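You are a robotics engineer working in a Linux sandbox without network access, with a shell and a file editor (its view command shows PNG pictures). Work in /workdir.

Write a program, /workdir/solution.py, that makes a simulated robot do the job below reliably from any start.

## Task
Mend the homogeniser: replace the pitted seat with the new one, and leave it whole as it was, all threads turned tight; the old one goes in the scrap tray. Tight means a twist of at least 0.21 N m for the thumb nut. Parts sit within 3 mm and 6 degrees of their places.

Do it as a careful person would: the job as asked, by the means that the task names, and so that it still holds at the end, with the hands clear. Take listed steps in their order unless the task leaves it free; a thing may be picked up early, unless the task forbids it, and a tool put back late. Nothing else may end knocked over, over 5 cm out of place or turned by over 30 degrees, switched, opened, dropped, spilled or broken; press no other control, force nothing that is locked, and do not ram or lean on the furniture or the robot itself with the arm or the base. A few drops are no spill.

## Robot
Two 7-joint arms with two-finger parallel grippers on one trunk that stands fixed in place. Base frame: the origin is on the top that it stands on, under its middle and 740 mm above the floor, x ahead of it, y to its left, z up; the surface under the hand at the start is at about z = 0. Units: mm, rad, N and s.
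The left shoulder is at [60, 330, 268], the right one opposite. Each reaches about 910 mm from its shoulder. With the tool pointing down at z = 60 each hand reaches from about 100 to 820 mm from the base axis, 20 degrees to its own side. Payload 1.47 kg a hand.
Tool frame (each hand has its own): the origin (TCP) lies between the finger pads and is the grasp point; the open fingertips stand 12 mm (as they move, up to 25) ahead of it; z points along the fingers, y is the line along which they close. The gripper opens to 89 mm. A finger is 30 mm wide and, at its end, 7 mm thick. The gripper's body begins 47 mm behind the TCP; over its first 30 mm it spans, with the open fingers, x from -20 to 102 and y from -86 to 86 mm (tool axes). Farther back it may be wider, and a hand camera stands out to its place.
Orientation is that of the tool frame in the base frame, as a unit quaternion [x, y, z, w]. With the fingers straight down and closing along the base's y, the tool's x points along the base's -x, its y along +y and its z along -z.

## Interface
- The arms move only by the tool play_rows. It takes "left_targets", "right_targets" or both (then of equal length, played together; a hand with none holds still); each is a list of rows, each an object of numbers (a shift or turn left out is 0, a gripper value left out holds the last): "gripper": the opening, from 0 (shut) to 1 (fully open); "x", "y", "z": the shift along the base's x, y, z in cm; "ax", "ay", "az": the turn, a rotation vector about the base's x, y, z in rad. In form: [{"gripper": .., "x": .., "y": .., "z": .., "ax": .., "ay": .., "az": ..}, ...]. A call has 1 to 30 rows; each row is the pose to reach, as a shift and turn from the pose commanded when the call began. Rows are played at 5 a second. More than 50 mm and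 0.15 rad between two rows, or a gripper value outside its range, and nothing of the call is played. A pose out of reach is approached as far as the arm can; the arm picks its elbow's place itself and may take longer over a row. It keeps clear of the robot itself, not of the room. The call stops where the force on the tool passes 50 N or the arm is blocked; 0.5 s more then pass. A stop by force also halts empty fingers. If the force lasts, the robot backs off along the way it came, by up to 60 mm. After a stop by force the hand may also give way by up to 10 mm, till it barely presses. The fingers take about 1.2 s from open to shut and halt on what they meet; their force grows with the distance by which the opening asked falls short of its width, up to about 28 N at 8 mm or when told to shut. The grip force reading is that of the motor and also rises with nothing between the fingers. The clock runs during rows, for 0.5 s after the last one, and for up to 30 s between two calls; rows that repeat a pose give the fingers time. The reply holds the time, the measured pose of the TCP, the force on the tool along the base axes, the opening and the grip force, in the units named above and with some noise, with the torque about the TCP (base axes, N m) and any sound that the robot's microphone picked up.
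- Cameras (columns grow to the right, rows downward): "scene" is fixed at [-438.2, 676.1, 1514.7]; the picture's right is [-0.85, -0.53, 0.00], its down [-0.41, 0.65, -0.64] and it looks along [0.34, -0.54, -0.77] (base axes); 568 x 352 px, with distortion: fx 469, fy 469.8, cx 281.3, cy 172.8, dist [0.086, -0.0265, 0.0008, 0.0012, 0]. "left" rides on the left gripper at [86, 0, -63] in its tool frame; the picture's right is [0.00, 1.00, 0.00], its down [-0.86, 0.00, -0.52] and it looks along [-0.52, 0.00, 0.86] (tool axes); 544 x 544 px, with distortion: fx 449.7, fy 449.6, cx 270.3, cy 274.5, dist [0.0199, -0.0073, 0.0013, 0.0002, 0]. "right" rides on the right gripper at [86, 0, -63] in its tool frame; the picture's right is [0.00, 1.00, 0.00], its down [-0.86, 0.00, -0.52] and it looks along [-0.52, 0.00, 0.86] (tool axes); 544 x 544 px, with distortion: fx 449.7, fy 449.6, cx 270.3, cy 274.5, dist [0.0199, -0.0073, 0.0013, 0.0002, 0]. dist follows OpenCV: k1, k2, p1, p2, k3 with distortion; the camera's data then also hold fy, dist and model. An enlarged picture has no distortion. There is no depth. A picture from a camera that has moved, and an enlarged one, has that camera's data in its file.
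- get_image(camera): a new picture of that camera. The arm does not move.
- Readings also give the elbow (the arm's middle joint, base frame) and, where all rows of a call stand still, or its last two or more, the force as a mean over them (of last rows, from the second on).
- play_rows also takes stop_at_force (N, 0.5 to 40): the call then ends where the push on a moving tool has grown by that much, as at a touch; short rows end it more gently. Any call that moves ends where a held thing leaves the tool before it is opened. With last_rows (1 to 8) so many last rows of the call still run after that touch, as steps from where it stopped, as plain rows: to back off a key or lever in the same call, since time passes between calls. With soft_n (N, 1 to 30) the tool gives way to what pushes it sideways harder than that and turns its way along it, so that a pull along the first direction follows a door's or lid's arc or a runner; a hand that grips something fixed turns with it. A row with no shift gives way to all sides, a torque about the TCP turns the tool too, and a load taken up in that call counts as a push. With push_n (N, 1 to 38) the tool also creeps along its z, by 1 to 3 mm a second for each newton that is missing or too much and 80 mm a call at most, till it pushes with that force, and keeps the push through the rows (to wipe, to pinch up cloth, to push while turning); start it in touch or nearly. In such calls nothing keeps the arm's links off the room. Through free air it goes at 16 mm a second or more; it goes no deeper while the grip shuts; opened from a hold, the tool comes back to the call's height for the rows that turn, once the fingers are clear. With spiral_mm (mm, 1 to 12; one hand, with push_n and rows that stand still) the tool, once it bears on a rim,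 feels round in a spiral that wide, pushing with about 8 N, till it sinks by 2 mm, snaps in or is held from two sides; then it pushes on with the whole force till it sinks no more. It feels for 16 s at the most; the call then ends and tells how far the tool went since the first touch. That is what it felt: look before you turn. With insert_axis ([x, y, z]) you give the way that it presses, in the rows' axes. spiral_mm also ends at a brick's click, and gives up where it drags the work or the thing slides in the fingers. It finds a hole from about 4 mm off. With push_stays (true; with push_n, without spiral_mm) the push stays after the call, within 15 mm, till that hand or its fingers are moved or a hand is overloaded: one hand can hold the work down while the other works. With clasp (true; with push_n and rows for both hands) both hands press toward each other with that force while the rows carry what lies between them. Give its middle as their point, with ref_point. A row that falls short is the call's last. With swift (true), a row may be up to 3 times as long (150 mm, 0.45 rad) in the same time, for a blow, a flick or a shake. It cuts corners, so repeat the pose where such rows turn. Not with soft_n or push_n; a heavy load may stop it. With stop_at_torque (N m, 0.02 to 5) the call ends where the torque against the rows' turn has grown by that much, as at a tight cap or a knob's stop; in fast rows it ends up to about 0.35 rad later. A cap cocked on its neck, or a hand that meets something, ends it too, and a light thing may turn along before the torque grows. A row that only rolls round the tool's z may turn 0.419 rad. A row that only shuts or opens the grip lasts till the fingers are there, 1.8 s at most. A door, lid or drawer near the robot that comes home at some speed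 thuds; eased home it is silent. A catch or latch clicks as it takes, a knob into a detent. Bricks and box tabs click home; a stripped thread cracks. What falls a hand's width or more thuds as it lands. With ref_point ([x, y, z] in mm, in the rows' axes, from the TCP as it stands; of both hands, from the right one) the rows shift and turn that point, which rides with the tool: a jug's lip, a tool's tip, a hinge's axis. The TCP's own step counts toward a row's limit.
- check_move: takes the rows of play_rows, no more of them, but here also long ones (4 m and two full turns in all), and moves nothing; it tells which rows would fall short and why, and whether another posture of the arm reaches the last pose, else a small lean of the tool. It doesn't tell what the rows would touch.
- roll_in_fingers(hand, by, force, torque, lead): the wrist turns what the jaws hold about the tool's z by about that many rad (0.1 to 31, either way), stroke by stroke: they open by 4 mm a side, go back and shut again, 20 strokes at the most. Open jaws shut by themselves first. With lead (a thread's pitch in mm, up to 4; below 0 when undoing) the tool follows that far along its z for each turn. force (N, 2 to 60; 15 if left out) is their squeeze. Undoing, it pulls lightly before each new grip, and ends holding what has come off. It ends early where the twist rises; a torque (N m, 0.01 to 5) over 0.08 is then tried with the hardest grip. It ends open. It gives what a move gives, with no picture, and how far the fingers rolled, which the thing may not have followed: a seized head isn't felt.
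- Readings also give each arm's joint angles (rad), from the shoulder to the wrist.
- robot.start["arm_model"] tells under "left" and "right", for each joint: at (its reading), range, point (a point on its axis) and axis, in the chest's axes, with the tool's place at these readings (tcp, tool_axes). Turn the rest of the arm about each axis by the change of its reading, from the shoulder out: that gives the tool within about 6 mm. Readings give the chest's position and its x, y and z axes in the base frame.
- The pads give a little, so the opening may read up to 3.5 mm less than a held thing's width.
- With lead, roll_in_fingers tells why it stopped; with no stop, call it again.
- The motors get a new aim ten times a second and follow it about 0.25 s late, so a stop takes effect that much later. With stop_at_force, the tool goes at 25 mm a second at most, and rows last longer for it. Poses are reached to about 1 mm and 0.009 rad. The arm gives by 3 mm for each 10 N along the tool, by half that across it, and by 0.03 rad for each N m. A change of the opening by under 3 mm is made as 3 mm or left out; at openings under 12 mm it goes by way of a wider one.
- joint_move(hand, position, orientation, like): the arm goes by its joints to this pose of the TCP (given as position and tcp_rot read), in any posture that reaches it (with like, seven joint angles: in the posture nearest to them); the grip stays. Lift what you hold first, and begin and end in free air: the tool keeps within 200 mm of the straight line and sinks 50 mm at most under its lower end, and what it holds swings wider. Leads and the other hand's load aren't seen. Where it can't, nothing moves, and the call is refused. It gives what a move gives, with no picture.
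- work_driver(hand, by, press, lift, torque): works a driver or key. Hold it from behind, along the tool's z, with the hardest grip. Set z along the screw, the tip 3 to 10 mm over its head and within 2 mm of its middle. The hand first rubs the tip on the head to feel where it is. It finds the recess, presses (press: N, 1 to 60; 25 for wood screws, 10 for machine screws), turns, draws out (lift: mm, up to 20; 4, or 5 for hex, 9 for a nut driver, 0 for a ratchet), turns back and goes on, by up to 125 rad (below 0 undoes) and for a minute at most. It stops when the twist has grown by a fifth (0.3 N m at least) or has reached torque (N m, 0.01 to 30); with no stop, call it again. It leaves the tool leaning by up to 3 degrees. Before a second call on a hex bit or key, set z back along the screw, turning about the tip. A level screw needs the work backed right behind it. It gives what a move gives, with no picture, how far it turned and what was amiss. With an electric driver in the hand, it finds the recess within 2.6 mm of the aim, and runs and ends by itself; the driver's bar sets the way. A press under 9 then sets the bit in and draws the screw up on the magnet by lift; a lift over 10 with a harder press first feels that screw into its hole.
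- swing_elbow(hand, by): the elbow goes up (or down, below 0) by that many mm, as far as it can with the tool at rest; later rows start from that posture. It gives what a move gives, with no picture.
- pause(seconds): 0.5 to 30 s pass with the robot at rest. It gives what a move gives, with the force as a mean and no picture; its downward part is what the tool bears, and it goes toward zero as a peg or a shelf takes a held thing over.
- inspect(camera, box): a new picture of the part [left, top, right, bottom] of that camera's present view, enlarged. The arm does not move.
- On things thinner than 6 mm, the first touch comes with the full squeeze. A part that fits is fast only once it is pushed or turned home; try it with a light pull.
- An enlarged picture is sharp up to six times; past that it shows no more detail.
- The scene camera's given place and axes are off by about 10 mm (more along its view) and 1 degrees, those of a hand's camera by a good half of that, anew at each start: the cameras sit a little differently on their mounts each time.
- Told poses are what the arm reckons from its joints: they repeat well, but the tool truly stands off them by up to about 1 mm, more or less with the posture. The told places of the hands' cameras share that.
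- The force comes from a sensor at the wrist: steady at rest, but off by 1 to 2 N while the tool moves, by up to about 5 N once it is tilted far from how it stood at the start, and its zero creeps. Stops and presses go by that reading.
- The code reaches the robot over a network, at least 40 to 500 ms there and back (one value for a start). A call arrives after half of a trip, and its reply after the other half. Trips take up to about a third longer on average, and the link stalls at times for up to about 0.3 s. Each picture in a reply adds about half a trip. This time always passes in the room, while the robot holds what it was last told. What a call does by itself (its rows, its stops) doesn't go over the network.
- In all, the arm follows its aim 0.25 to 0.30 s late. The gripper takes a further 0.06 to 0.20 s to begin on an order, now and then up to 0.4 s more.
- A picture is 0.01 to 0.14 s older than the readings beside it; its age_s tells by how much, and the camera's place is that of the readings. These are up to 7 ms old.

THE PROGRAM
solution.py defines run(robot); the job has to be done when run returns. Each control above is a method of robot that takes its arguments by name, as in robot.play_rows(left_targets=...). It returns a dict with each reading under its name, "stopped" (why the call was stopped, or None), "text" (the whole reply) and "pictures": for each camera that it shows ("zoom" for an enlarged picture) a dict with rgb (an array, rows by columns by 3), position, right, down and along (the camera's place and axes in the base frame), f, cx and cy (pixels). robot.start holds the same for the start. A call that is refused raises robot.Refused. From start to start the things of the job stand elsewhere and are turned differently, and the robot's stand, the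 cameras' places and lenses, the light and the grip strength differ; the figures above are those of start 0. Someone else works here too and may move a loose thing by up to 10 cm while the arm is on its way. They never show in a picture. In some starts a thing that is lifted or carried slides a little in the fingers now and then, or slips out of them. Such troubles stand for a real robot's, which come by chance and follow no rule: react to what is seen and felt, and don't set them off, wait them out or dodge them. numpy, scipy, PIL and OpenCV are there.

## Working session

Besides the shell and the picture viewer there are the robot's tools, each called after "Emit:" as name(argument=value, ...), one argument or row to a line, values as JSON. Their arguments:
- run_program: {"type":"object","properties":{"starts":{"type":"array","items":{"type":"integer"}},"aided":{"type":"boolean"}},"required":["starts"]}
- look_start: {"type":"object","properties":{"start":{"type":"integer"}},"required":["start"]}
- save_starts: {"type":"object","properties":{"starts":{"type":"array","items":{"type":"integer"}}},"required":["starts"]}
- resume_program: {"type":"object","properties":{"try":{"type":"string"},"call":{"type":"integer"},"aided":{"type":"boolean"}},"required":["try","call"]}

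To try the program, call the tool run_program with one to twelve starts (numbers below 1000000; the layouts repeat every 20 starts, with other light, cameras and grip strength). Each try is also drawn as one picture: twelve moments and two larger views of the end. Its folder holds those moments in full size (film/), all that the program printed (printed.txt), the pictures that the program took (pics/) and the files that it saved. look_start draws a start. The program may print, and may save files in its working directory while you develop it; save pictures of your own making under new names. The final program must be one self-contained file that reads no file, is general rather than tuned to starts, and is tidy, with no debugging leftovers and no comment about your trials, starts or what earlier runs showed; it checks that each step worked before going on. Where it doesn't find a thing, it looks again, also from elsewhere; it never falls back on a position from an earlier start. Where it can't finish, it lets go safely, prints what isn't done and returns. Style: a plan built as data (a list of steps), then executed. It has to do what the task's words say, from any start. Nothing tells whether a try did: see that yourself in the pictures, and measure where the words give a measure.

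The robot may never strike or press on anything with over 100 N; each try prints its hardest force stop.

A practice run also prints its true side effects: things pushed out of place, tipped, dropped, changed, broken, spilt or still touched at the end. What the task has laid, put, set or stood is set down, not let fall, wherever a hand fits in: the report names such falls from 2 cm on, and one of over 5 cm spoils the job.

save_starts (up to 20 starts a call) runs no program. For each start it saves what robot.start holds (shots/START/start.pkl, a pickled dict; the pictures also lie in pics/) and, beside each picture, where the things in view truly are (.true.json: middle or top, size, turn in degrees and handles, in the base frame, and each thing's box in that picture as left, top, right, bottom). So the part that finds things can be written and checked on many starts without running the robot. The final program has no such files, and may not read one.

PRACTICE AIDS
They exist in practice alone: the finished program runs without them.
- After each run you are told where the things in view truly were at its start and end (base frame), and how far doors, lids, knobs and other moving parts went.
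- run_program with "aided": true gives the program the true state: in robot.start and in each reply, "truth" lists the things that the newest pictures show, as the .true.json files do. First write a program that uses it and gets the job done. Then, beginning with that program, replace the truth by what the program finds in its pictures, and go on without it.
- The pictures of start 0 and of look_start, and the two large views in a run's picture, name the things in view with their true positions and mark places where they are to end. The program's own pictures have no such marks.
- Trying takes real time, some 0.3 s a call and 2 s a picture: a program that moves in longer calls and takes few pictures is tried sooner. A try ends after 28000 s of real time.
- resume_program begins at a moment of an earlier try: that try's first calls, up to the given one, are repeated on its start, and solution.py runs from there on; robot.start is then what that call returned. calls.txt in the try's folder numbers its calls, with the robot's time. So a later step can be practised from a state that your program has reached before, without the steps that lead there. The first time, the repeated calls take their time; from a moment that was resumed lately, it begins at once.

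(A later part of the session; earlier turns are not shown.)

```bash
cd /workdir; cat src/0_head.py src/1_geometry.py src/2_vision.py
```

```text
"""Mends the homogeniser: takes it apart, swaps the pitted seat for the new one and builds it up again.

Things are found by drawing models of their edges onto the pictures of the hand cameras. The job is the list
PLAN at the end of this file. Each step looks before it acts, checks what it did, and is tried again if needed.
Lengths are in mm and angles in degrees, unless a name says otherwise; a pose is a 4 x 4 matrix.
"""
import copy
import itertools

import cv2
import numpy as np
from scipy import ndimage, optimize
from scipy.spatial.transform import Rotation


class Trouble(Exception):
    """A step did not go as it should."""


# ------------------------------------------------------------------------------------------------ geometry

inverse = np.linalg.inv


def frame(position=(0, 0, 0), rotation=None):
    pose = np.eye(4)
    pose[:3, 3] = position
    if rotation is not None:
        pose[:3, :3] = rotation.as_matrix()
    return pose


def shift(x=0.0, y=0.0, z=0.0):
    return frame((x, y, z))


def spin(axis, degrees):
    return frame(rotation=Rotation.from_euler(axis, degrees, degrees=True))


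def upright(x, y, z, yaw):
    return shift(x, y, z) @ spin("z", yaw)


def pointing_down(x, y, z, yaw, pitch=0.0):
    """A pose of the tool with its camera on the side that the yaw names; a pitch raises that side."""
    return upright(x, y, z, yaw) @ spin("x", 180) @ spin("y", pitch)


def at_height(pose, z):
    return shift(z=z - pose[2, 3]) @ pose


def turned(pose, degrees):
    """The pose turned about the vertical through its origin."""
    return upright(*pose[:3, 3], degrees) @ shift(*-pose[:3, 3]) @ pose


def nudge(step):
    """The pose for a shift and a rotation vector (rad)."""
    return frame(step[:3], Rotation.from_rotvec(step[3:]))


def step_between(start, end):
    """The shift and the rotation vector (rad), in the base's axes, that lead from one pose to the other."""
    return np.r_[end[:3, 3] - start[:3, 3], Rotation.from_matrix(end[:3, :3] @ start[:3, :3].T).as_rotvec()]


def stepped(pose, step):
    return frame(pose[:3, 3] + step[:3], Rotation.from_rotvec(step[3:]) * Rotation.from_matrix(pose[:3, :3]))


def line(start, end, mm, radians=0.1):
    """Poses from start (left out) to end, no farther apart than given."""
    step = step_between(start, end)
    count = int(np.ceil(max(np.linalg.norm(step[:3]) / mm, np.linalg.norm(step[3:]) / radians, 0.5)))
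    return [stepped(start, step * k / count) for k in range(1, count + 1)]


def apply(pose, points):
    return np.asarray(points, float) @ pose[:3, :3].T + pose[:3, 3]


def wrap(degrees):
    return (degrees + 180.0) % 360.0 - 180.0


def yaw_of(pose):
    return np.degrees(np.arctan2(pose[1, 0], pose[0, 0]))


def heading_of(tool):
    """The side on which a tool has its camera, whatever its pitch."""
    return np.degrees(np.arctan2(tool[0, 1], -tool[1, 1]))


def tilt_of(pose):
    return np.degrees(np.arccos(np.clip(pose[2, 2], -1, 1)))


def apart(one, other):
    """The level distance between two poses."""
    return np.linalg.norm(one[:2, 3] - other[:2, 3])


def unit(vectors):
    return vectors / np.maximum(np.linalg.norm(vectors, axis=-1, keepdims=True), 1e-9)


def grid(half, step, heights=(0,)):
    """Shifts that cover a square round the origin, at each of the heights."""
    across = np.arange(-(half // step), half // step + 1) * step
    return np.array(list(itertools.product(across, across, heights)), float)


# ------------------------------------------------------------------------------------------------ shapes
# A shape lists its edges as points with tangents, and tells which points it hides from an eye.
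# Its weight says how much its edges count when a model is drawn onto a picture.

def slab_crossing(low, high, start, step):
    step = np.where(np.abs(step) < 1e-9, 1e-9, step)
    a, b = (low - start) / step, (high - start) / step
    return np.minimum(a, b), np.maximum(a, b)


def round_edge(x, z, radius, spacing):
    angle = np.linspace(0, 2 * np.pi, max(16, int(2 * np.pi * radius / spacing)), endpoint=False)
    c, s = np.cos(angle), np.sin(angle)
    return np.c_[x + radius * c, radius * s, z + 0 * c], np.c_[-s, c, 0 * c]


def straight_edge(start, end, spacing):
    start, end = np.asarray(start, float), np.asarray(end, float)
    count = max(2, int(np.linalg.norm(end - start) / spacing))
    share = (np.arange(count) + 0.5)[:, None] / count
    return start + share * (end - start), np.tile(unit(end - start), (count, 1))


class Box:
    def __init__(self, length, width, foot, top, x=0.0, y=0.0, weight=1.0):
        self.low = np.array([x - length / 2, y - width / 2, foot])
        self.high = np.array([x + length / 2, y + width / 2, top])
        self.weight = weight

    def edges(self, eye, spacing):
        lines = []
        for axis, *others in ((0, 1, 2), (1, 0, 2), (2, 0, 1)):
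            for ends in itertools.product((self.low, self.high), repeat=2):
                start, end = self.low.copy(), self.high.copy()
                for k, corner in zip(others, ends):
                    start[k] = end[k] = corner[k]
                lines.append(straight_edge(start, end, 2 * spacing))
        return lines

    def hides(self, points, eye):
        near, far = slab_crossing(self.low + 0.15, self.high - 0.15, points, eye - points)
        return np.maximum(near.max(1), 0) < np.minimum(far.min(1), 1)


class Round:
    """A cylinder along z, with a chamfer round its top."""

    def __init__(self, radius, foot, top, x=0.0, chamfer=0.0, weight=1.0):
        self.radius, self.foot, self.top, self.chamfer, self.weight = radius, foot, top, chamfer, weight
        self.centre = np.array([x, 0.0])

    def edges(self, eye, spacing):
        lines = [round_edge(self.centre[0], self.foot, self.radius, spacing),
                 round_edge(self.centre[0], self.top, self.radius - self.chamfer, spacing)]
        towards = eye[:2] - self.centre
        reach = np.linalg.norm(towards)
        if reach > 1.2 * self.radius:
            for side in (-1, 1):
                angle = np.arctan2(towards[1], towards[0]) + side * np.arccos(self.radius / reach)
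                x, y = self.centre + self.radius * np.array([np.cos(angle), np.sin(angle)])
                lines.append(straight_edge((x, y, self.foot), (x, y, self.top - self.chamfer), spacing))
        return lines

    def hides(self, points, eye):
        start, step = points[:, :2] - self.centre, (eye - points)[:, :2]
        a, b = np.maximum((step ** 2).sum(1), 1e-9), (start * step).sum(1)
        square = b ** 2 - a * ((start ** 2).sum(1) - (self.radius - 0.15) ** 2)
        root = np.sqrt(np.maximum(square, 0))
        near, far = slab_crossing(self.foot + 0.15, self.top - 0.15, points[:, 2], eye[2] - points[:, 2])
        near, far = np.maximum(near, (-b - root) / a), np.minimum(far, (root - b) / a)
        return (square > 0) & (np.maximum(near, 0) < np.minimum(far, 1))


class Hole:
    """The mouth of a hole in a face at the given height."""

    def __init__(self, radius, height, x=0.0, weight=1.0):
        self.radius, self.height, self.x, self.weight = radius, height, x, weight

    def edges(self, eye, spacing):
        return [round_edge(self.x, self.height, self.radius, spacing / 2)]

    def hides(self, points, eye):
        return np.zeros(len(points), bool)


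class Rim(Hole):
    """The straight sides of an open tray's rim."""

    def __init__(self, length, width, height, corner, weight=1.0):
        self.half, self.height, self.corner, self.weight = np.array([length, width]) / 2, height, corner, weight

    def edges(self, eye, spacing):
        (x, y), z, corner = self.half, self.height, self.corner
        return [straight_edge(*ends, 2 * spacing) for side in (-1, 1) for ends in (
            ((corner - x, side * y, z), (x - corner, side * y, z)),
            ((side * x, corner - y, z), (side * x, y - corner, z)))]


class Placed:
    """A shape at a pose."""

    def __init__(self, shape, pose, weight=1.0):
        self.shape, self.pose, self.back, self.weight = shape, pose, inverse(pose), weight * shape.weight

    def edges(self, eye, spacing):
        return [(apply(self.pose, points), tangents @ self.pose[:3, :3].T)
                for points, tangents in self.shape.edges(apply(self.back, eye), spacing)]

    def hides(self, points, eye):
        return self.shape.hides(apply(self.back, points), apply(self.back, eye))


def hidden(shapes, points, eye):
    return np.any([np.zeros(len(points), bool)] + [shape.hides(points, eye) for shape in shapes], axis=0)


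def points_on(shapes, spacing=3.0):
    return np.vstack([points for shape in shapes for points, _ in shape.edges(np.zeros(3), spacing)])


# ------------------------------------------------------------------------------------------------ seeing

# The least and the most of log(red / green), log(blue / green) and log(brightness), against the bare bench.
COLOURS = {
    "bench": ((-0.035, -0.035, -0.45), (0.035, 0.035, 0.35)),
    "red": ((0.65, -0.6, -2.0), (2.5, 0.3, 0.6)),
    "green": ((-2.5, -1.2, -1.5), (-0.35, -0.25, 0.6)),
    "tan": ((0.06, -0.7, -1.5), (0.3, -0.13, 0.8)),
    "rust": ((0.2, -1.2, -2.2), (0.65, -0.25, 0.5)),
    "blue": ((-1.2, 0.2, -2.5), (0.1, 1.8, 0.6)),
    "black": ((-0.2, -0.2, -4.0), (0.2, 0.2, -0.15)),
    "steel": ((-0.3, -0.22, -1.3), (0.15, 0.2, 2.0)),
}
EDGE_CONTRAST = 0.3     # the step in tone that counts as half an edge
MODEL_ERROR = 0.5       # by which a true edge may stand off its model


def camera_pose(picture):
    axes = np.array([picture["right"], picture["down"], picture["along"]], float).T
    return frame(picture["position"], Rotation.from_matrix(axes))


class View:
    """A picture, the true pose of its camera, the shapes that stand before it, and the bench's colour in it.

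    Its grain tells for each pixel how clearly an edge runs there, by a vector at twice its normal's angle.
    """

    def __init__(self, picture, pose, screens=(), white=None):
        self.rgb = np.asarray(picture["rgb"], np.float32)
        self.pose, self.eye, self.screens = pose, pose[:3, 3], screens
        self.focal = np.array([picture["f"], picture.get("fy", picture["f"])])
        self.centre = np.array([picture["cx"], picture["cy"]])
        self.distortion = np.asarray(picture.get("dist", np.zeros(5)), float)
        self.tones = cv2.GaussianBlur(np.sqrt(self.rgb + 12), (0, 0), 0.8)
        self.levels = np.log(cv2.GaussianBlur(self.rgb, (0, 0), 2) + 4)
        slope = np.hypot(*np.gradient(self.levels[..., 1]))
        self.plain = cv2.GaussianBlur(slope, (0, 0), 2) < 0.012
        self.white = self.bench_colour() if white is None else white
        dx, dy = (cv2.Sobel(self.tones, cv2.CV_32F, *order, scale=0.125) for order in ((1, 0), (0, 1)))
        xx, yy, xy = (dx * dx).sum(2), (dy * dy).sum(2), (dx * dy).sum(2)
        steep = np.sqrt(xx + yy)
        sharp = 2.5 * np.maximum(steep - cv2.GaussianBlur(steep, (0, 0), 2), 0.05 * steep)     # shadows are soft
        self.grain = unit(np.dstack([xx - yy, 2 * xy])) * (sharp ** 2 / (sharp ** 2 + EDGE_CONTRAST ** 2))[..., None]

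    def project(self, points):
        local = (np.asarray(points, float) - self.eye) @ self.pose[:3, :3]
        depth = np.maximum(local[..., 2], 1.0)
        x, y = np.clip(local[..., 0] / depth, -1.5, 1.5), np.clip(local[..., 1] / depth, -1.5, 1.5)
        k1, k2, p1, p2, k3 = self.distortion
        square = x * x + y * y
        radial = 1 + square * (k1 + square * (k2 + square * k3))
        bent = np.stack([x * radial + 2 * p1 * x * y + p2 * (square + 2 * x * x),
                         y * radial + 2 * p2 * x * y + p1 * (square + 2 * y * y)], -1)
        return bent * self.focal + self.centre

    def contains(self, pixels):
        return ((pixels >= 3) & (pixels <= np.array(self.rgb.shape[1::-1]) - 4)).all(-1)

    def shows(self, points, others=()):
        return self.contains(self.project(points)) & ~hidden([*self.screens, *others], points, self.eye)

    def pick(self, image, points):
        """What the image holds in the pixels that show the points."""
        pixels = np.clip(np.rint(self.project(points)), 0, np.array(self.rgb.shape[1::-1]) - 1).astype(int)
        return image[pixels[..., 1], pixels[..., 0]]

    def bench_colour(self):
        """The colour of the plain area that covers the most ground in front of the robot."""
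        areas, _ = ndimage.label(ndimage.binary_opening(self.plain, iterations=4))
        ground = grid(380, 8) * (0.45, 1, 0) + (270, 0, 0)
        found = self.pick(areas, ground[self.shows(ground)])
        return np.median(self.levels[areas == np.bincount(found[found > 0], minlength=2).argmax()], axis=0)

    def coloured(self, colour):
        red, green, blue = np.moveaxis(self.levels - self.white, 2, 0)
        low, high = COLOURS[colour]
        hue = np.dstack([red - green, blue - green, green])
        return ((hue > low) & (hue < high)).all(2)

    def bare(self):
        return ndimage.binary_opening(self.coloured("bench") & self.plain, iterations=6)

    def outline(self, shapes, pose):
        """The edges of a body that face this view: their points, their normals in the picture and their weights."""
        eye = apply(inverse(pose), self.eye)
        parts = [(points, tangents, np.full(len(points), shape.weight))
                 for shape in shapes if shape.weight for points, tangents in shape.edges(eye, 1.0)]
        points, tangents, weights = (np.concatenate(column) for column in zip(*parts))
        keep = ~hidden(shapes, points, eye)
        points, ahead = apply(pose, points[keep]), apply(pose, (points + 0.1 * tangents)[keep])
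        along = unit(self.project(ahead) - self.project(points))
        lengths = np.linalg.norm(np.cross(unit(ahead - points), unit(points - self.eye)), axis=1)
        return points, np.c_[-along[:, 1], along[:, 0]], weights[keep] * lengths

    def without(self, shapes):
        """The view with the edges of the shapes, and of the fingers, rubbed out."""
        rubbed, view = np.zeros(self.rgb.shape[:2], bool), copy.copy(self)
        points = np.vstack([points for shape in (*shapes, *self.screens) for points, _ in shape.edges(self.eye, 0.3)])
        pixels = self.project(points[~hidden([*shapes, *self.screens], points, self.eye)])
        rubbed[tuple(np.rint(pixels[self.contains(pixels)]).astype(int).T[::-1])] = True
        view.grain = self.grain * ~ndimage.binary_dilation(rubbed, iterations=3)[..., None]
        return view

    def nearest_edges(self, pixels, normals, reach):
        """For each pixel, how far along its normal the best edge lies, and how clear that is (0 to 1)."""
        offsets = np.arange(-np.ceil(reach) - 1.5, np.ceil(reach) + 1.6, 0.5)
        across = pixels[:, None] + offsets[None, :, None] * normals[:, None]
        sideways = np.c_[normals[:, 1], -normals[:, 0]][:, None]
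        profile = sum(sample(self.tones, across + k * sideways) for k in (-1.2, 0, 1.2)) / 3
        slope = np.linalg.norm(profile[:, 2:] - profile[:, :-2], axis=2)
        before, here, after, offsets = slope[:, :-2], slope[:, 1:-1], slope[:, 2:], offsets[2:-2]
        clear = here / (here + EDGE_CONTRAST)
        merit = ((here >= before) & (here > after)) * clear * np.exp(-(offsets / reach) ** 2)
        rows, best = np.arange(len(pixels)), merit.argmax(1)
        before, here, after = before[rows, best], here[rows, best], after[rows, best]
        fine = 0.25 * (after - before) / np.maximum(2 * here - before - after, 1e-6)
        misses = offsets[best] + np.clip(fine, -0.25, 0.25)
        grain = unit(sample(self.grain, (pixels + misses[:, None] * normals)[None])[0])
        aligned = np.clip(((grain * doubled(normals)).sum(1) - 0.4) / 0.4, 0, 1)
        return misses, clear[rows, best] * (merit[rows, best] > 0) * aligned


def doubled(normals):
    x, y = normals.T
    return np.c_[x * x - y * y, 2 * x * y]


def overall(matches, normals, weights):
    """The mean of how well a body's edges match. Both directions must count, or a line could pass for the body."""
    shares = weights[:, None] * (normals @ np.linalg.eigh(normals.T * weights @ normals)[1]) ** 2 + 1e-9
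    return np.sqrt(np.maximum(matches @ shares / shares.sum(0), 0).prod(-1))


def sample(image, pixels):
    pixels = pixels.astype(np.float32)
    return cv2.remap(image, pixels[..., 0], pixels[..., 1], cv2.INTER_LINEAR, borderMode=cv2.BORDER_REPLICATE)


def patches(shifts, size):
    """The shifts in groups, within which a body looks much the same."""
    keys = np.rint(shifts[:, :2] / size) @ (1000, 1)
    return [shifts[keys == key] for key in np.unique(keys)]


def search(view, shapes, trials, blur, others=(), count=8):
    """Slides a body about and returns the few best placings; each trial is a pose and the shifts to try with it."""
    grain, found = cv2.GaussianBlur(view.grain, (0, 0), blur), []
    for pose, some in ((pose, some) for pose, shifts in trials for some in patches(shifts, view.eye[2] / 4)):
        middle = some.mean(0)
        points, normals, weights = view.outline(shapes, shift(*middle) @ pose)
        open_to_view = np.flatnonzero(~hidden(others, points, view.eye))
        if len(open_to_view) < 12:
            continue
        few = open_to_view[np.linspace(0, len(open_to_view) - 1, min(len(open_to_view), 160)).astype(int)]
        pixels = view.project(points[few][None] + (some - middle)[:, None])
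        matches = np.einsum("spk,pk->sp", sample(grain, pixels), doubled(normals[few])) * view.contains(pixels)
        scores = overall(matches, normals[few], weights[few])
        found += [(scores[k], shift(*some[k]) @ pose) for k in np.argsort(-scores)[:30]]
    best, corners = [], points_on(shapes, 20)
    for _, pose in sorted(found, key=lambda item: -item[0]):
        pixels = view.project(apply(pose, corners))
        if all(np.abs(pixels - other).max() > 2.5 * blur for _, other in best):
            best.append((pose, pixels))
        if len(best) == count:
            break
    return [pose for pose, _ in best]


def fit(view, shapes, pose, leeway, others, reach, axes, least_shown):
    """Draws a body's edges onto those in the view, from up to reach pixels off.

    The leeway tells how far the pose may go along and about the given axes; a 0 keeps that part as it is.
    Returns the pose and the share of its edges that the view bears out. Hidden edges do not count against it,
    as long as the share least_shown is left.
    """
    stiffness = 1 / np.maximum(np.r_[leeway[:3], np.radians(leeway[3:])], 1e-6) ** 2
    slack = max(1.0, MODEL_ERROR * view.focal[0] / np.linalg.norm(pose[:3, 3] - view.eye))
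    gone, support = np.zeros(6), 0.0
    for near in np.r_[np.geomspace(reach, 1.5 * slack, 6), 1.5 * slack]:
        points, normals, weights = view.outline(shapes, pose)
        shown, whole = view.shows(points, others), weights.sum()
        if shown.sum() < 12:
            return pose, 0.0
        points, normals, weights = points[shown], normals[shown], weights[shown]
        pivot = shift(*pose[:3, 3] - axes[:3, 3]) @ axes
        pixels, local = view.project(points), apply(inverse(pivot), points)
        slopes = np.transpose([((view.project(apply(pivot @ nudge(1e-4 * axis), local)) - pixels) * normals).sum(1)
                               for axis in np.eye(6)]) * 1e4
        misses, clear = view.nearest_edges(pixels, normals, near)
        step = np.zeros(6)
        for _ in range(8):
            heed = slopes.T * weights * clear ** 2 / (1 + ((misses - slopes @ step) / max(0.5, near / 3)) ** 2)
            step = np.linalg.solve(heed @ slopes + np.diag(stiffness), heed @ misses - stiffness * gone)
        gone += step
        pose = pivot @ nudge(step) @ inverse(pivot) @ pose
        borne = np.minimum(clear / 0.5, 1) * (np.abs(misses - slopes @ step) < slack)
        support = overall(borne, normals, weights) * min(1, weights.sum() / (least_shown * whole))
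    return pose, support


def hand_eye(sightings, points, guess):
    """From pairs of a camera's pose and the pose at which it saw an upright body on the bench, works out
    the change of the camera's pose on its mount, and the body's pose, with which they all agree."""

    def unpack(values):
        return nudge(values[:6]), guess @ upright(values[6], values[7], 0, values[8])

    def image(camera, pose):
        local = apply(inverse(camera) @ pose, points)
        return 450 * local[:, :2] / local[:, 2:]

    def misses(values):
        change, pose = unpack(values)
        pixels = [image(camera @ change, pose) - image(camera, seen) for camera, seen in sightings]
        return np.r_[np.ravel(pixels) / np.sqrt(len(points)), values[:3] / 20, values[3:6] / 0.04]

    return unpack(optimize.least_squares(misses, np.zeros(9), x_scale=[1] * 3 + [0.01] * 3 + [1] * 3).x)
```

```bash
cd /workdir; cat src/3_things.py src/4_scene.py
```

```text
# ------------------------------------------------------------------------------------------------ things

STUD_TOP = 121.0        # heights on the block count from the bench
THREAD_START = 113.5    # where a nut's foot rests before the thread takes it
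PITCH = 1.25
TRAY_FLOOR = 4.0


class Thing:
    """What is known of a thing. Its frame has the origin in the middle of its foot and x along its length.

    width is what the fingers span, grasp the height of the TCP over its foot. It belongs on its base at the
    pose home, and gets there by sliding down as far as slide.
    """

    def __init__(self, name, shapes, colour, width=0.0, grasp=130.0, base=None, home=None, slide=0.0):
        self.name, self.shapes, self.colour, self.width, self.grasp = name, shapes, colour, width, grasp
        self.base, self.home, self.slide = base, home, slide
        self.on, self.offset = base, home       # the thing or hand that bears it, and its pose there
        self.fallen = False                     # whether it was let fall, and so may lie in any way
        self.dead_ends = []                     # places where it seemed to be, but was not
        self.points = points_on(shapes)
        self.middle = (self.points.min(0) + self.points.max(0)) / 2
        self.core = self.middle + 0.7 * (self.points - self.middle)
        self.radius = np.linalg.norm(self.points[:, :2], axis=1).max()
        self.round = not any(isinstance(shape, Box) for shape in shapes)
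        self.reversible = "seat" in name        # whether its ends are alike

    @property
    def pose(self):
        return self.offset if self.on is None else self.on.pose @ self.offset

    @property
    def place(self):
        return self.base.pose @ self.home

    @property
    def fitted(self):
        """Whether it is on its base, though maybe not right down."""
        return self.base is not None and self.on is self.base

    @property
    def centre(self):
        return apply(self.pose, self.middle)

    @property
    def bottom(self):
        return apply(self.pose, self.points)[:, 2].min()

    @property
    def tipped(self):
        return tilt_of(self.pose) > 12

    @property
    def parked(self):
        """Whether it stands upright on the bench or in a tray."""
        return not self.fitted and tilt_of(self.pose) < 3 and self.bottom < TRAY_FLOOR + 2

    def put(self, pose, on=None):
        self.on, self.offset = on, pose if on is None else inverse(on.pose) @ pose

    def chain(self):
        """The things that bear it, from the lowest up, and itself."""
        return (self.on.chain() if isinstance(self.on, Thing) else []) + [self]

    def is_home(self):
        """Whether it sits within 3 mm and 6 degrees of its place; it cannot lie deeper than that."""
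        off = inverse(self.place) @ self.pose
        askew = 0 if self.round else abs(wrap(2 * yaw_of(off))) / 2
        return self.fitted and np.linalg.norm((*off[:2, 3], max(off[2, 3], 0))) < 3 and max(tilt_of(off), askew) < 6

    def attitudes(self, way):
        """Its poses, with the middle at the origin, when "standing" or "lying" on the flat, or "perched" on others."""
        if not self.round:
            leans = {"standing": [("y", 0)], "lying": [], "perched": zip("yyyyyxx", (-22, -10, 0, 10, 22, -20, 20))}
            turns = range(-90, 90, 6)
        else:
            angles = {"standing": [0], "lying": [90] if self.reversible else [41, 90, 180],
                      "perched": [0, 20, 40, 65, 90] + ([] if self.reversible else [135, 180])}
            leans = {way: [("y", angle) for angle in angles[way]]}
            turns = range(0, 360, 20 if way == "perched" else 10)
        before = 0 if self.offset is None else yaw_of(self.pose)
        return [spin("z", before + turn) @ spin(axis, lean) @ shift(*-self.middle) for axis, lean in leans[way]
                for turn in (turns if lean % 180 or not self.round else [0])]


def make_things():
    ends = (-40, 40)
    tray = [Rim(130, 110, 17, 8), Box(126, 106, 0, TRAY_FLOOR, weight=0),
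            *(Box(128, 3, 0, 17, y=y, weight=0) for y in (-52.5, 52.5)),
            *(Box(3, 108, 0, 17, x=x, weight=0) for x in (-62.5, 62.5))]
    seat = [Round(12, 0, 17, weight=0.4), Hole(12, 17, weight=0.3), Hole(11, 18, weight=0.3), Hole(3, 18), Hole(3, 0)]
    nut = [Round(8, 0, 5.5), Round(14.4, 5.5, 17), Hole(4.2, 17), Hole(4.2, 0)]
    block = Thing("block", [Box(170, 120, 0, 8.5), Box(111.6, 60, 8.5, 29.6), Hole(12.5, 29.6, weight=0),
                            *(Round(3.9, 30, 100, x, weight=0.5) for x in ends),
                            *(Round(3.9, 100, STUD_TOP, x, chamfer=1) for x in ends)], "steel")
    guide = Thing("guide", [Box(106, 38, 0, 28), *(Hole(5, z, x) for x in ends for z in (0, 28))], "tan",
                  38, 37.5, block, shift(z=30), 91)
    plunger = Thing("plunger", [Round(6, 0, 20), Round(13, 20, 28), Round(4.3, 28, 70, chamfer=1.3)], "steel",
                    8, 78, guide, shift(z=12), 16)
    things = {thing.name: thing for thing in (
        block, guide, plunger,
        Thing("spring", [Round(10, 2, 22), Hole(6, 22)], "blue", 21, 32, plunger, shift(z=28), 42),
        Thing("yoke", [Box(106, 26, 0, 12), *(Hole(5, z, x) for x in (0, *ends) for z in (0, 12))], "steel",
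              26, 26.5, block, shift(z=94), 27),
        Thing("first nut", nut, "black", 29, 27.5, block, shift(40, 0, 106), 15),
        Thing("second nut", nut, "black", 29, 27.5, block, shift(-40, 0, 106), 15),
        Thing("pitted seat", seat, "rust", 24, 32.5, block, shift(z=24), 6),
        Thing("new seat", seat, "steel", 24, 32.5, block, shift(z=24), 6),
        Thing("scrap tray", tray, "red"),
        Thing("spares tray", tray, "green"))}
    things["new seat"].on, things["new seat"].offset = things["spares tray"], shift(z=TRAY_FLOOR)
    return things


# ------------------------------------------------------------------------------------------------ the scene

PLAIN = 0.58    # the score from which no other ways of resting are tried
SURE = 0.42     # the least score for which a thing counts as seen
LIKELY = 0.35   # the least score for which a find is followed up
WAYS = (("standing", 0.0), ("lying", 0.03), ("perched", 0.1))   # in which a thing may rest, and the doubt of each


class Scene:
    """Where the things are believed to be, and the ways to check that against a view."""

    def __init__(self):
        self.things, self.bench = make_things(), Bench()
        self.trays = [self.things["scrap tray"], self.things["spares tray"]]

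    def known(self):
        return [thing for thing in self.things.values() if thing.chain()[0].offset is not None]

    def load(self, thing):
        """The thing and all that it bears."""
        return [other for other in self.things.values() if thing in other.chain()]

    def besides(self, thing):
        return [other for other in self.known() if thing not in other.chain()]

    def whole(self, thing):
        """The shapes of the thing and of all that it bears, in its frame."""
        return thing.shapes + [Placed(shape, other.offset) for other in self.things.values() if other.on is thing
                               for shape in self.whole(other)]

    def tray_at(self, pose):
        return next((tray for tray in self.trays if tray.offset is not None
                     and (np.abs(inverse(tray.pose) @ pose)[:2, 3] < (61, 51)).all()), None)

    def shapes_of(self, things):
        return [Placed(shape, thing.pose) for thing in things for shape in thing.shapes]

    def recognise(self, view, thing, trials, leeway, blur=1.5, axes=np.eye(4), with_load=False):
        """The best fit to the thing's edges and colour that the trials lead to, and its score (0 to 1)."""
        shapes = self.whole(thing) if with_load else thing.shapes
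        others = self.shapes_of(other for other in (self.besides(thing) if with_load else self.known())
                                if other is not thing)
        coloured, best = view.coloured(thing.colour), (None, 0.0)
        for pose in search(view, shapes, trials, blur, others):
            pose, support = fit(view, shapes, pose, leeway, others, 2 + 2 * blur, axes, 0.6 if with_load else 0.35)
            core = apply(pose, thing.core)
            core = core[view.shows(core, others)]
            share = view.pick(coloured, core).sum() / max(len(core), 1)
            best = max(best, (pose, support * min(1.0, share / 0.5)), key=lambda item: item[1])
        return best

    def in_fingers(self, view, thing):
        axes, middle = thing.on.pose, shift(*thing.middle)
        shifts = apply(axes, grid(8, 1, (-0.6, 0.6))[:, (0, 2, 1)]) - axes[:3, 3]
        trials = [(thing.pose @ middle @ spin("y", pitch) @ inverse(middle), shifts)
                  for pitch in ((0, -9, 9) if thing.round else (0, -5, 5, -10, 10))]
        leeway = (3, 1, 1, 0, 0.5, 0) if thing.round else (3, 1, 1, 0, 2, 0.5)
        return self.recognise(view, thing, trials, leeway, axes=axes)

    def on_base(self, view, thing):
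        trials = [(thing.place @ shift(z=z), grid(0, 1, range(-3, 3))) for z in np.arange(0, thing.slide + 3, 6)]
        leeway = (1, 0.1, 3, 0, 0, 0) if thing.round else (1, 1, 3, 1, 1, 1)
        pose, score = self.recognise(view, thing, trials, leeway, axes=spin("z", yaw_of(view.pose)))
        return pose, score if score and pose[2, 3] > thing.place[2, 3] - 5 else 0.0

    def standing(self, view, thing):
        turns = (0,) if thing.round else (0, -3, 3)
        trials = [(turned(thing.pose, turn), grid(10, 1)) for turn in turns]
        return self.recognise(view, thing, trials, (3, 3, 0, 0, 0, max(turns)))

    def anywhere(self, view, thing, way):
        """Tries the thing, at rest on whatever is known to be there, wherever the view shows its colour."""
        blur = 2.5 if thing.base else 3.0
        step = (3 if way == "perched" else 1.5) * blur * view.eye[2] / view.focal[0]
        likely = ndimage.binary_closing(view.coloured(thing.colour) & ~view.bare(), iterations=6 if thing.base else 12)
        spots = grid(1.3 * view.eye[2], step) + (*view.eye[:2], 0)
        relief = self.bench.relief(self.besides(thing) if thing.base else [])
        if thing.base:
            spots = spots[self.bench.at(ndimage.binary_dilation(self.bench.bare, iterations=4), spots)]
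        if way == "perched":
            spots = spots[self.bench.at(self.bench.widened(relief, thing.radius) > TRAY_FLOOR, spots)]
        for taken in thing.dead_ends + [other.centre for other in self.besides(thing) if other.shapes is thing.shapes]:
            spots = spots[np.linalg.norm((spots - taken)[:, :2], axis=1) > 15]
        trials, ground = [], self.bench.at(relief, spots)
        for pose in thing.attitudes(way):
            body = apply(pose, thing.points)
            some = spots + np.outer(ground - body[:, 2].min(), (0, 0, 1))
            if way == "perched":
                body = body[::len(body) // 40 + 1] * (0.7, 0.7, 1)
                some[:, 2] = np.maximum(some[:, 2], (self.bench.at(relief, spots[:, None] + body) - body[:, 2]).max(1))
            some = some[view.pick(likely, some) & ((ground <= TRAY_FLOOR) | (way == "perched"))]
            trials.append((pose, some[view.shows(some)]))
        if not thing.base:
            leeway = (8, 8, 5, 0.5, 0.5, 5)
        elif way == "perched":
            leeway = (8, 8, 0 if thing.round else 5, 10, 10, 10)
        else:
            leeway = (8, 8, 0, 0, 0, 10)
        return self.recognise(view, thing, trials, leeway, blur, with_load=True)

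    def confirm(self, view, thing):
        """Looks for the thing close to where it is believed to be, and notes its pose if it is there."""
        where = self.in_fingers if isinstance(thing.on, Hand) else self.on_base if thing.fitted else self.standing
        pose, score = where(view, thing)
        if score > SURE:
            thing.put(pose, thing.on)
        return score > SURE

    def discover(self, views, thing):
        """Looks for the thing all over the views, and notes the likeliest pose, if there is any."""
        finds = []
        for view in views:
            unexplained = view.without(self.shapes_of(self.besides(thing)))
            for way, doubt in WAYS if thing.base else WAYS[:1]:
                if thing.base and any(score > PLAIN for score, _, _ in finds):
                    break
                pose, score = self.anywhere(unexplained, thing, way)
                if score and (way != "perched" or apply(pose, thing.points)[:, 2].min() > -2.5):
                    finds.append((score - doubt, pose, None))
            if thing.base:
                pose, score = self.on_base(view, thing)
                finds.append((score + 0.03, pose, thing.base))
        score, pose, base = max(finds, key=lambda item: item[0], default=(0, None, None))
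        if score < (LIKELY if thing.base else SURE):
            return False
        if thing.base:
            thing.put(pose, base or self.tray_at(pose))
            thing.fallen |= not (thing.parked or thing.fitted)
        else:
            thing.put(upright(*pose[:2, 3], 0, yaw_of(pose)))
        return True


class Bench:
    """A map of the bench from above. Whatever has not been seen to be bare counts as tall."""

    CELL = 4.0
    TALL = 270.0
    ROBOT = ((0, 0, 68), (60, 330, 130), (60, -330, 130))   # x, y and radius of the post and of the arms' feet

    def __init__(self):
        x, y = np.meshgrid(np.arange(-300, 900, self.CELL), np.arange(-1000, 1000, self.CELL), indexing="ij")
        self.cells = np.dstack([x, y, 0 * x])
        self.bare = np.zeros(x.shape, bool)
        self.robot = np.any([np.hypot(x - ahead, y - aside) < radius for ahead, aside, radius in self.ROBOT], axis=0)

    def index(self, points):
        cells = np.rint((points[..., :2] - self.cells[0, 0, :2]) / self.CELL)
        return np.clip(cells, 0, np.array(self.bare.shape) - 1).astype(np.int32)

    def at(self, layer, points):
        return layer[tuple(np.moveaxis(self.index(points), -1, 0))]

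    def under(self, points):
        corners = cv2.convexHull(np.ascontiguousarray(self.index(points)[:, ::-1]))
        return cv2.fillConvexPoly(np.zeros(self.bare.shape, np.uint8), corners, 1) > 0

    def learn(self, views, things):
        """Notes what the views show to be bare; the known things and their shadows stand on bare bench, too."""
        cells = self.cells.reshape(-1, 3)
        for view in views:
            self.bare |= (view.shows(cells) & view.pick(view.bare(), cells)).reshape(self.bare.shape)
        for thing in things:
            self.bare |= ndimage.distance_transform_edt(~self.under(apply(thing.pose, thing.points))) * self.CELL < 40
        self.bare = ~ndimage.binary_opening(~self.bare, iterations=3, border_value=1)

    def relief(self, things, margin=0.0):
        """How high the things stand in each cell, or within the margin of it."""
        ground = np.zeros(self.bare.shape)
        for thing in things:
            for shape in (shape for shape in thing.shapes if not isinstance(shape, Hole)):
                points = apply(thing.pose, points_on([shape], 10))
                ground = np.maximum(ground, self.under(points) * points[:, 2].max())
        return self.widened(ground, margin)

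    def heights(self, things, margin=0.0):
        """The relief, together with the robot and all that is unknown."""
        return np.maximum(self.relief(things, margin), self.widened(self.TALL * (self.robot | ~self.bare), margin))

    def widened(self, ground, margin):
        return ndimage.maximum_filter(ground, 2 * int(margin / self.CELL) + 1)

    def lowest(self, ground, body, pose):
        """The height of the pose at which the body (points in its frame) would touch down."""
        points = apply(pose, body)
        return pose[2, 3] + (self.at(ground, points) - points[:, 2]).max()

    def spots(self, things, room):
        """Places with so much bare bench round them."""
        free = ndimage.distance_transform_edt(self.heights(things) == 0) * self.CELL > room
        return self.cells[::5, ::5][free[::5, ::5]]
```

```bash
cd /workdir; cat src/5_hand.py src/7_plan.py
```

```text
# ------------------------------------------------------------------------------------------------ hands

FULL_GAP = 88.8


def fingertip(gap):
    """How far the fingertips stand ahead of the TCP."""
    return 25 - 13 * (gap / FULL_GAP) ** 2


def fingers(gap):
    """The fingers as boxes in the tool's frame, widening towards the wrist."""
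    return [Box(30, thick, -47, ahead, y=side * (gap + thick) / 2)
            for side in (-1, 1) for thick, ahead in ((8, fingertip(gap)), (15, 0), (28, -20))]


def hull(gap):
    """Points round the whole hand, in the tool's frame: fingers, body, camera with its bracket, and wrist."""
    return points_on(fingers(gap) + [Box(44, gap + 84, -77, -47), Box(42, 50, -90, -47, x=81),
                                     Box(40, 50, -90, -67, x=40), Box(80, 80, -250, -120)], 5)


class Hand:
    """One arm: its readings, the pose last commanded (aim), its camera and what it holds."""

    def __init__(self, robot, side):
        self.robot, self.side = robot, side
        self.sign = 1 if side == "left" else -1
        self.shoulder = shift(60, 330 * self.sign)
        self.rest = pointing_down(330, 620 * self.sign, 400, 0)
        self.posture = [*robot.start[f"{side}_joint angles"][:6], 0.0]
        self.note(robot.start)
        self.aim = self.pose
        self.camera = inverse(self.pose) @ camera_pose(robot.start["pictures"][side])   # in the tool's frame
        self.white = None
        self.held, self.span = None, 0.0
        self.failures = []      # poses of the tool that this arm could not get to

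    def note(self, reply):
        side = self.side
        self.pose = frame(reply[f"{side}_position"], Rotation.from_quat(reply[f"{side}_tcp_rot"]))
        self.gap = reply[f"{side}_finger_gap"]
        self.twist = reply[f"{side}_ft_torque"][2]
        self.bend, self.wrist = np.degrees(reply[f"{side}_joint angles"][5:]) * (1, self.sign)

    def look(self):
        picture = self.robot.get_image(camera=self.side)["pictures"][self.side]
        view = View(picture, self.pose @ self.camera, [Placed(box, self.pose) for box in fingers(self.gap)], self.white)
        self.white = view.white
        return view

    def bearing(self, pose):
        return np.degrees(np.arctan2(*(pose - self.shoulder)[1::-1, 3]))

    def winding(self, pose):
        """About how far the wrist is turned from the middle of its range in that pose."""
        return wrap(heading_of(pose) - self.bearing(pose))

    def turn_to(self, pose):
        """The turn about the vertical that leads to the pose without passing the wrist's limit."""
        now = self.wrist + wrap(self.winding(self.aim) - self.wrist)
        return self.winding(pose) - now + wrap(self.bearing(pose) - self.bearing(self.aim))

    def stretch(self, pose):
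        """How awkward the pose is for this arm: near 0 where it is easy, over 1 where it is hardly in reach,
        too near to either shoulder, or so that the fingers point outward and the wrist hangs low."""
        distance, slant = apart(pose @ shift(z=-150), self.shoulder), pose[:2, 2]
        outward = max(0, slant @ unit((pose - self.shoulder)[:2, 3])) * np.linalg.norm(slant)
        near = (195 / max(distance, 1)) ** 8 + (205 / max(apart(pose, shift(20, -290 * self.sign)), 1)) ** 12
        return (distance / 690) ** 6 + distance / 4000 + near + (outward / 0.35) ** 4

    def strain(self, pose):
        return self.stretch(pose) + (self.winding(pose) / 140) ** 4

    def rows(self, poses, gap=None):
        rows, turn = [], np.zeros(3)
        for pose in poses:
            step = step_between(self.aim, pose)
            turn = min(step[3:], step[3:] - 2 * np.pi * unit(step[3:]), key=lambda way: np.linalg.norm(way - turn))
            rows.append(dict(zip(("x", "y", "z", "ax", "ay", "az"), map(float, (*step[:3] / 10, *turn)))))
        if gap is not None:
            rows[0]["gripper"] = float(np.clip(gap / FULL_GAP, 0, 1))
        return {f"{self.side}_targets": rows}

    def can_play(self, poses):
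        some = poses[::-(len(poses) // 30 + 1)][::-1]
        return "fall short" not in self.robot.check_move(**self.rows(some))["text"]

    def play(self, poses, gap=None, **guard):
        """Plays the poses as rows, and tells whether the guard (a stop at a force or torque) ended them."""
        for first in range(0, len(poses), 30):
            path = [self.aim] + poses[first:first + 30]
            reply = self.robot.play_rows(**self.rows(path[1:], gap), **guard)
            self.note(reply)
            stop = reply["stopped"]
            if stop:
                path = [pose for start, end in zip(path, path[1:]) for pose in line(start, end, 0.5, 0.01)]
            self.aim = min(path if stop else path[-1:], key=self.miss)
            short = self.miss(self.aim) > 4 and "out of reach" in reply["text"]
            if self.miss(self.aim) > 4:
                self.aim = self.pose
            if self.held and ("left the tool" in (stop or "") or abs(self.gap - self.span) > 5):
                raise Trouble(f"the {self.let_go(fallen=True).name} slipped out of the fingers")
            if (stop or short) and not (stop and (guard or gap is not None)):
                self.failures.append(self.aim)
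                raise Trouble(f"the {self.side} hand could not go on ({stop or 'out of reach'})")
            if stop:
                return True
        return False

    def miss(self, pose):
        return np.linalg.norm(step_between(pose, self.pose) * ([1] * 3 + [50] * 3))

    def move(self, pose, mm=25.0, gap=None, **guard):
        return self.play(line(self.aim, pose, mm), gap, **guard)

    def move_to_height(self, z, mm=25.0, **guard):
        return self.move(at_height(self.aim, z), mm, **guard)

    def raise_elbow(self):
        """An elbow that has swung aside uses up the wrist's range, and is brought back up."""
        if abs(wrap(self.wrist - self.winding(self.aim))) > 25:
            self.note(self.robot.swing_elbow(hand=self.side, by=300))

    def unflip(self):
        """Lifts a wrist that has bent the wrong way clear of things, and brings it back to its usual posture."""
        ways = (line(self.aim, at_height(self.aim, z), 25) for z in range(420, 180, -40))
        self.play(next(filter(self.can_play, ways), []))
        goal = pointing_down(*self.aim[:2, 3], 420, self.bearing(self.aim))
        self.note(self.robot.joint_move(hand=self.side, position=goal[:3, 3].tolist(), like=self.posture,
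                                        orientation=Rotation.from_matrix(goal[:3, :3]).as_quat().tolist()))
        self.aim = self.pose

    def grip(self, gap):
        """Sets the fingers; a jolt halts them, so they get a second order then."""
        if self.play([self.aim], gap):
            self.play([self.aim], gap)

    def seize(self, thing):
        """Takes note that the shut fingers hold the thing; they have centred it and turned it their way."""
        least, most = (-14, 8) if thing.fallen and thing.round else (-4, 2.5)
        if not least < self.gap - thing.width < most:
            thing.dead_ends += [thing.centre] * thing.fallen
            raise Trouble(f"the fingers missed the {thing.name}")
        local = inverse(self.pose) @ thing.pose @ shift(*thing.middle)
        lean = spin("y", np.degrees(np.arctan2(local[0, 2], local[2, 2])) if thing.tipped and thing.round else 180)
        about = spin("z", 180 if thing.round or local[0, 0] > 0 else 0)
        thing.put(self.pose @ shift(local[0, 3], 0, local[2, 3]) @ lean @ about @ shift(*-thing.middle), self)
        self.held, self.span, thing.dead_ends = thing, self.gap, []

    def let_go(self, fallen=False):
        """Takes note that the thing has left the fingers: down onto its base if it was over it, else the bench."""
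        thing, self.held = self.held, None
        thing.fallen |= fallen
        if apart(thing.pose, thing.place) < 5:
            thing.put(thing.place, thing.base)
        else:
            thing.put(upright(*thing.centre[:2], 0, yaw_of(thing.pose)))
        return thing

    def feel(self):
        """Feels round for the hole that the held thing has just missed, and follows it in."""
        self.note(self.robot.play_rows(**self.rows([self.aim]), push_n=8, spiral_mm=4))
        self.aim = self.pose

    def turn(self, degrees, **guard):
        """Turns the tool about the vertical and follows a thread as it does so; above 0 undoes."""
        end = shift(z=PITCH * degrees / 360) @ turned(self.aim, degrees)
        return self.play(line(self.aim, end, 10, 0.4), **guard)


# ------------------------------------------------------------------------------------------------ the plan

PLAN = [
    ("survey",),
    ("calibrate", "left"),
    ("calibrate", "right"),
    ("unscrew", "first nut"),
    ("unscrew", "second nut"),
    ("take_off", "yoke"),
    ("take_off", "guide"),
    ("scrap", "pitted seat"),
    ("fit", "new seat"),
    ("fit", "guide"),
    ("fit", "plunger"),
    ("fit", "spring"),
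    ("fit", "yoke"),
    ("fit", "second nut"),
    ("fit", "first nut"),
    ("run_down", "first nut"),
    ("run_down", "second nut"),
    ("tighten", "second nut"),
    ("tighten", "first nut"),
    ("tighten", "second nut"),
    ("inspect", "yoke", "first nut", "second nut"),
]
TRIES = 8


def run(robot):
    job = Job(robot)

    def attempt(action, *names):
        try:
            getattr(job, action)(*names)
            return True
        except (Trouble, robot.Refused) as trouble:
            print(f"{action.replace('_', ' ')} {', '.join(names)}: {trouble}")
            return False

    def perform(step):
        for _ in range(TRIES):
            if attempt(*step):
                return True
            if not any(map(attempt, ("free_hand", "free_hand", "set_down"))):
                break
        return False

    left = list(itertools.dropwhile(perform, PLAN))
    attempt("stand_clear")
    print("Not done: " + "; ".join(" ".join(step) for step in left) if left else "The homogeniser is mended.")
```

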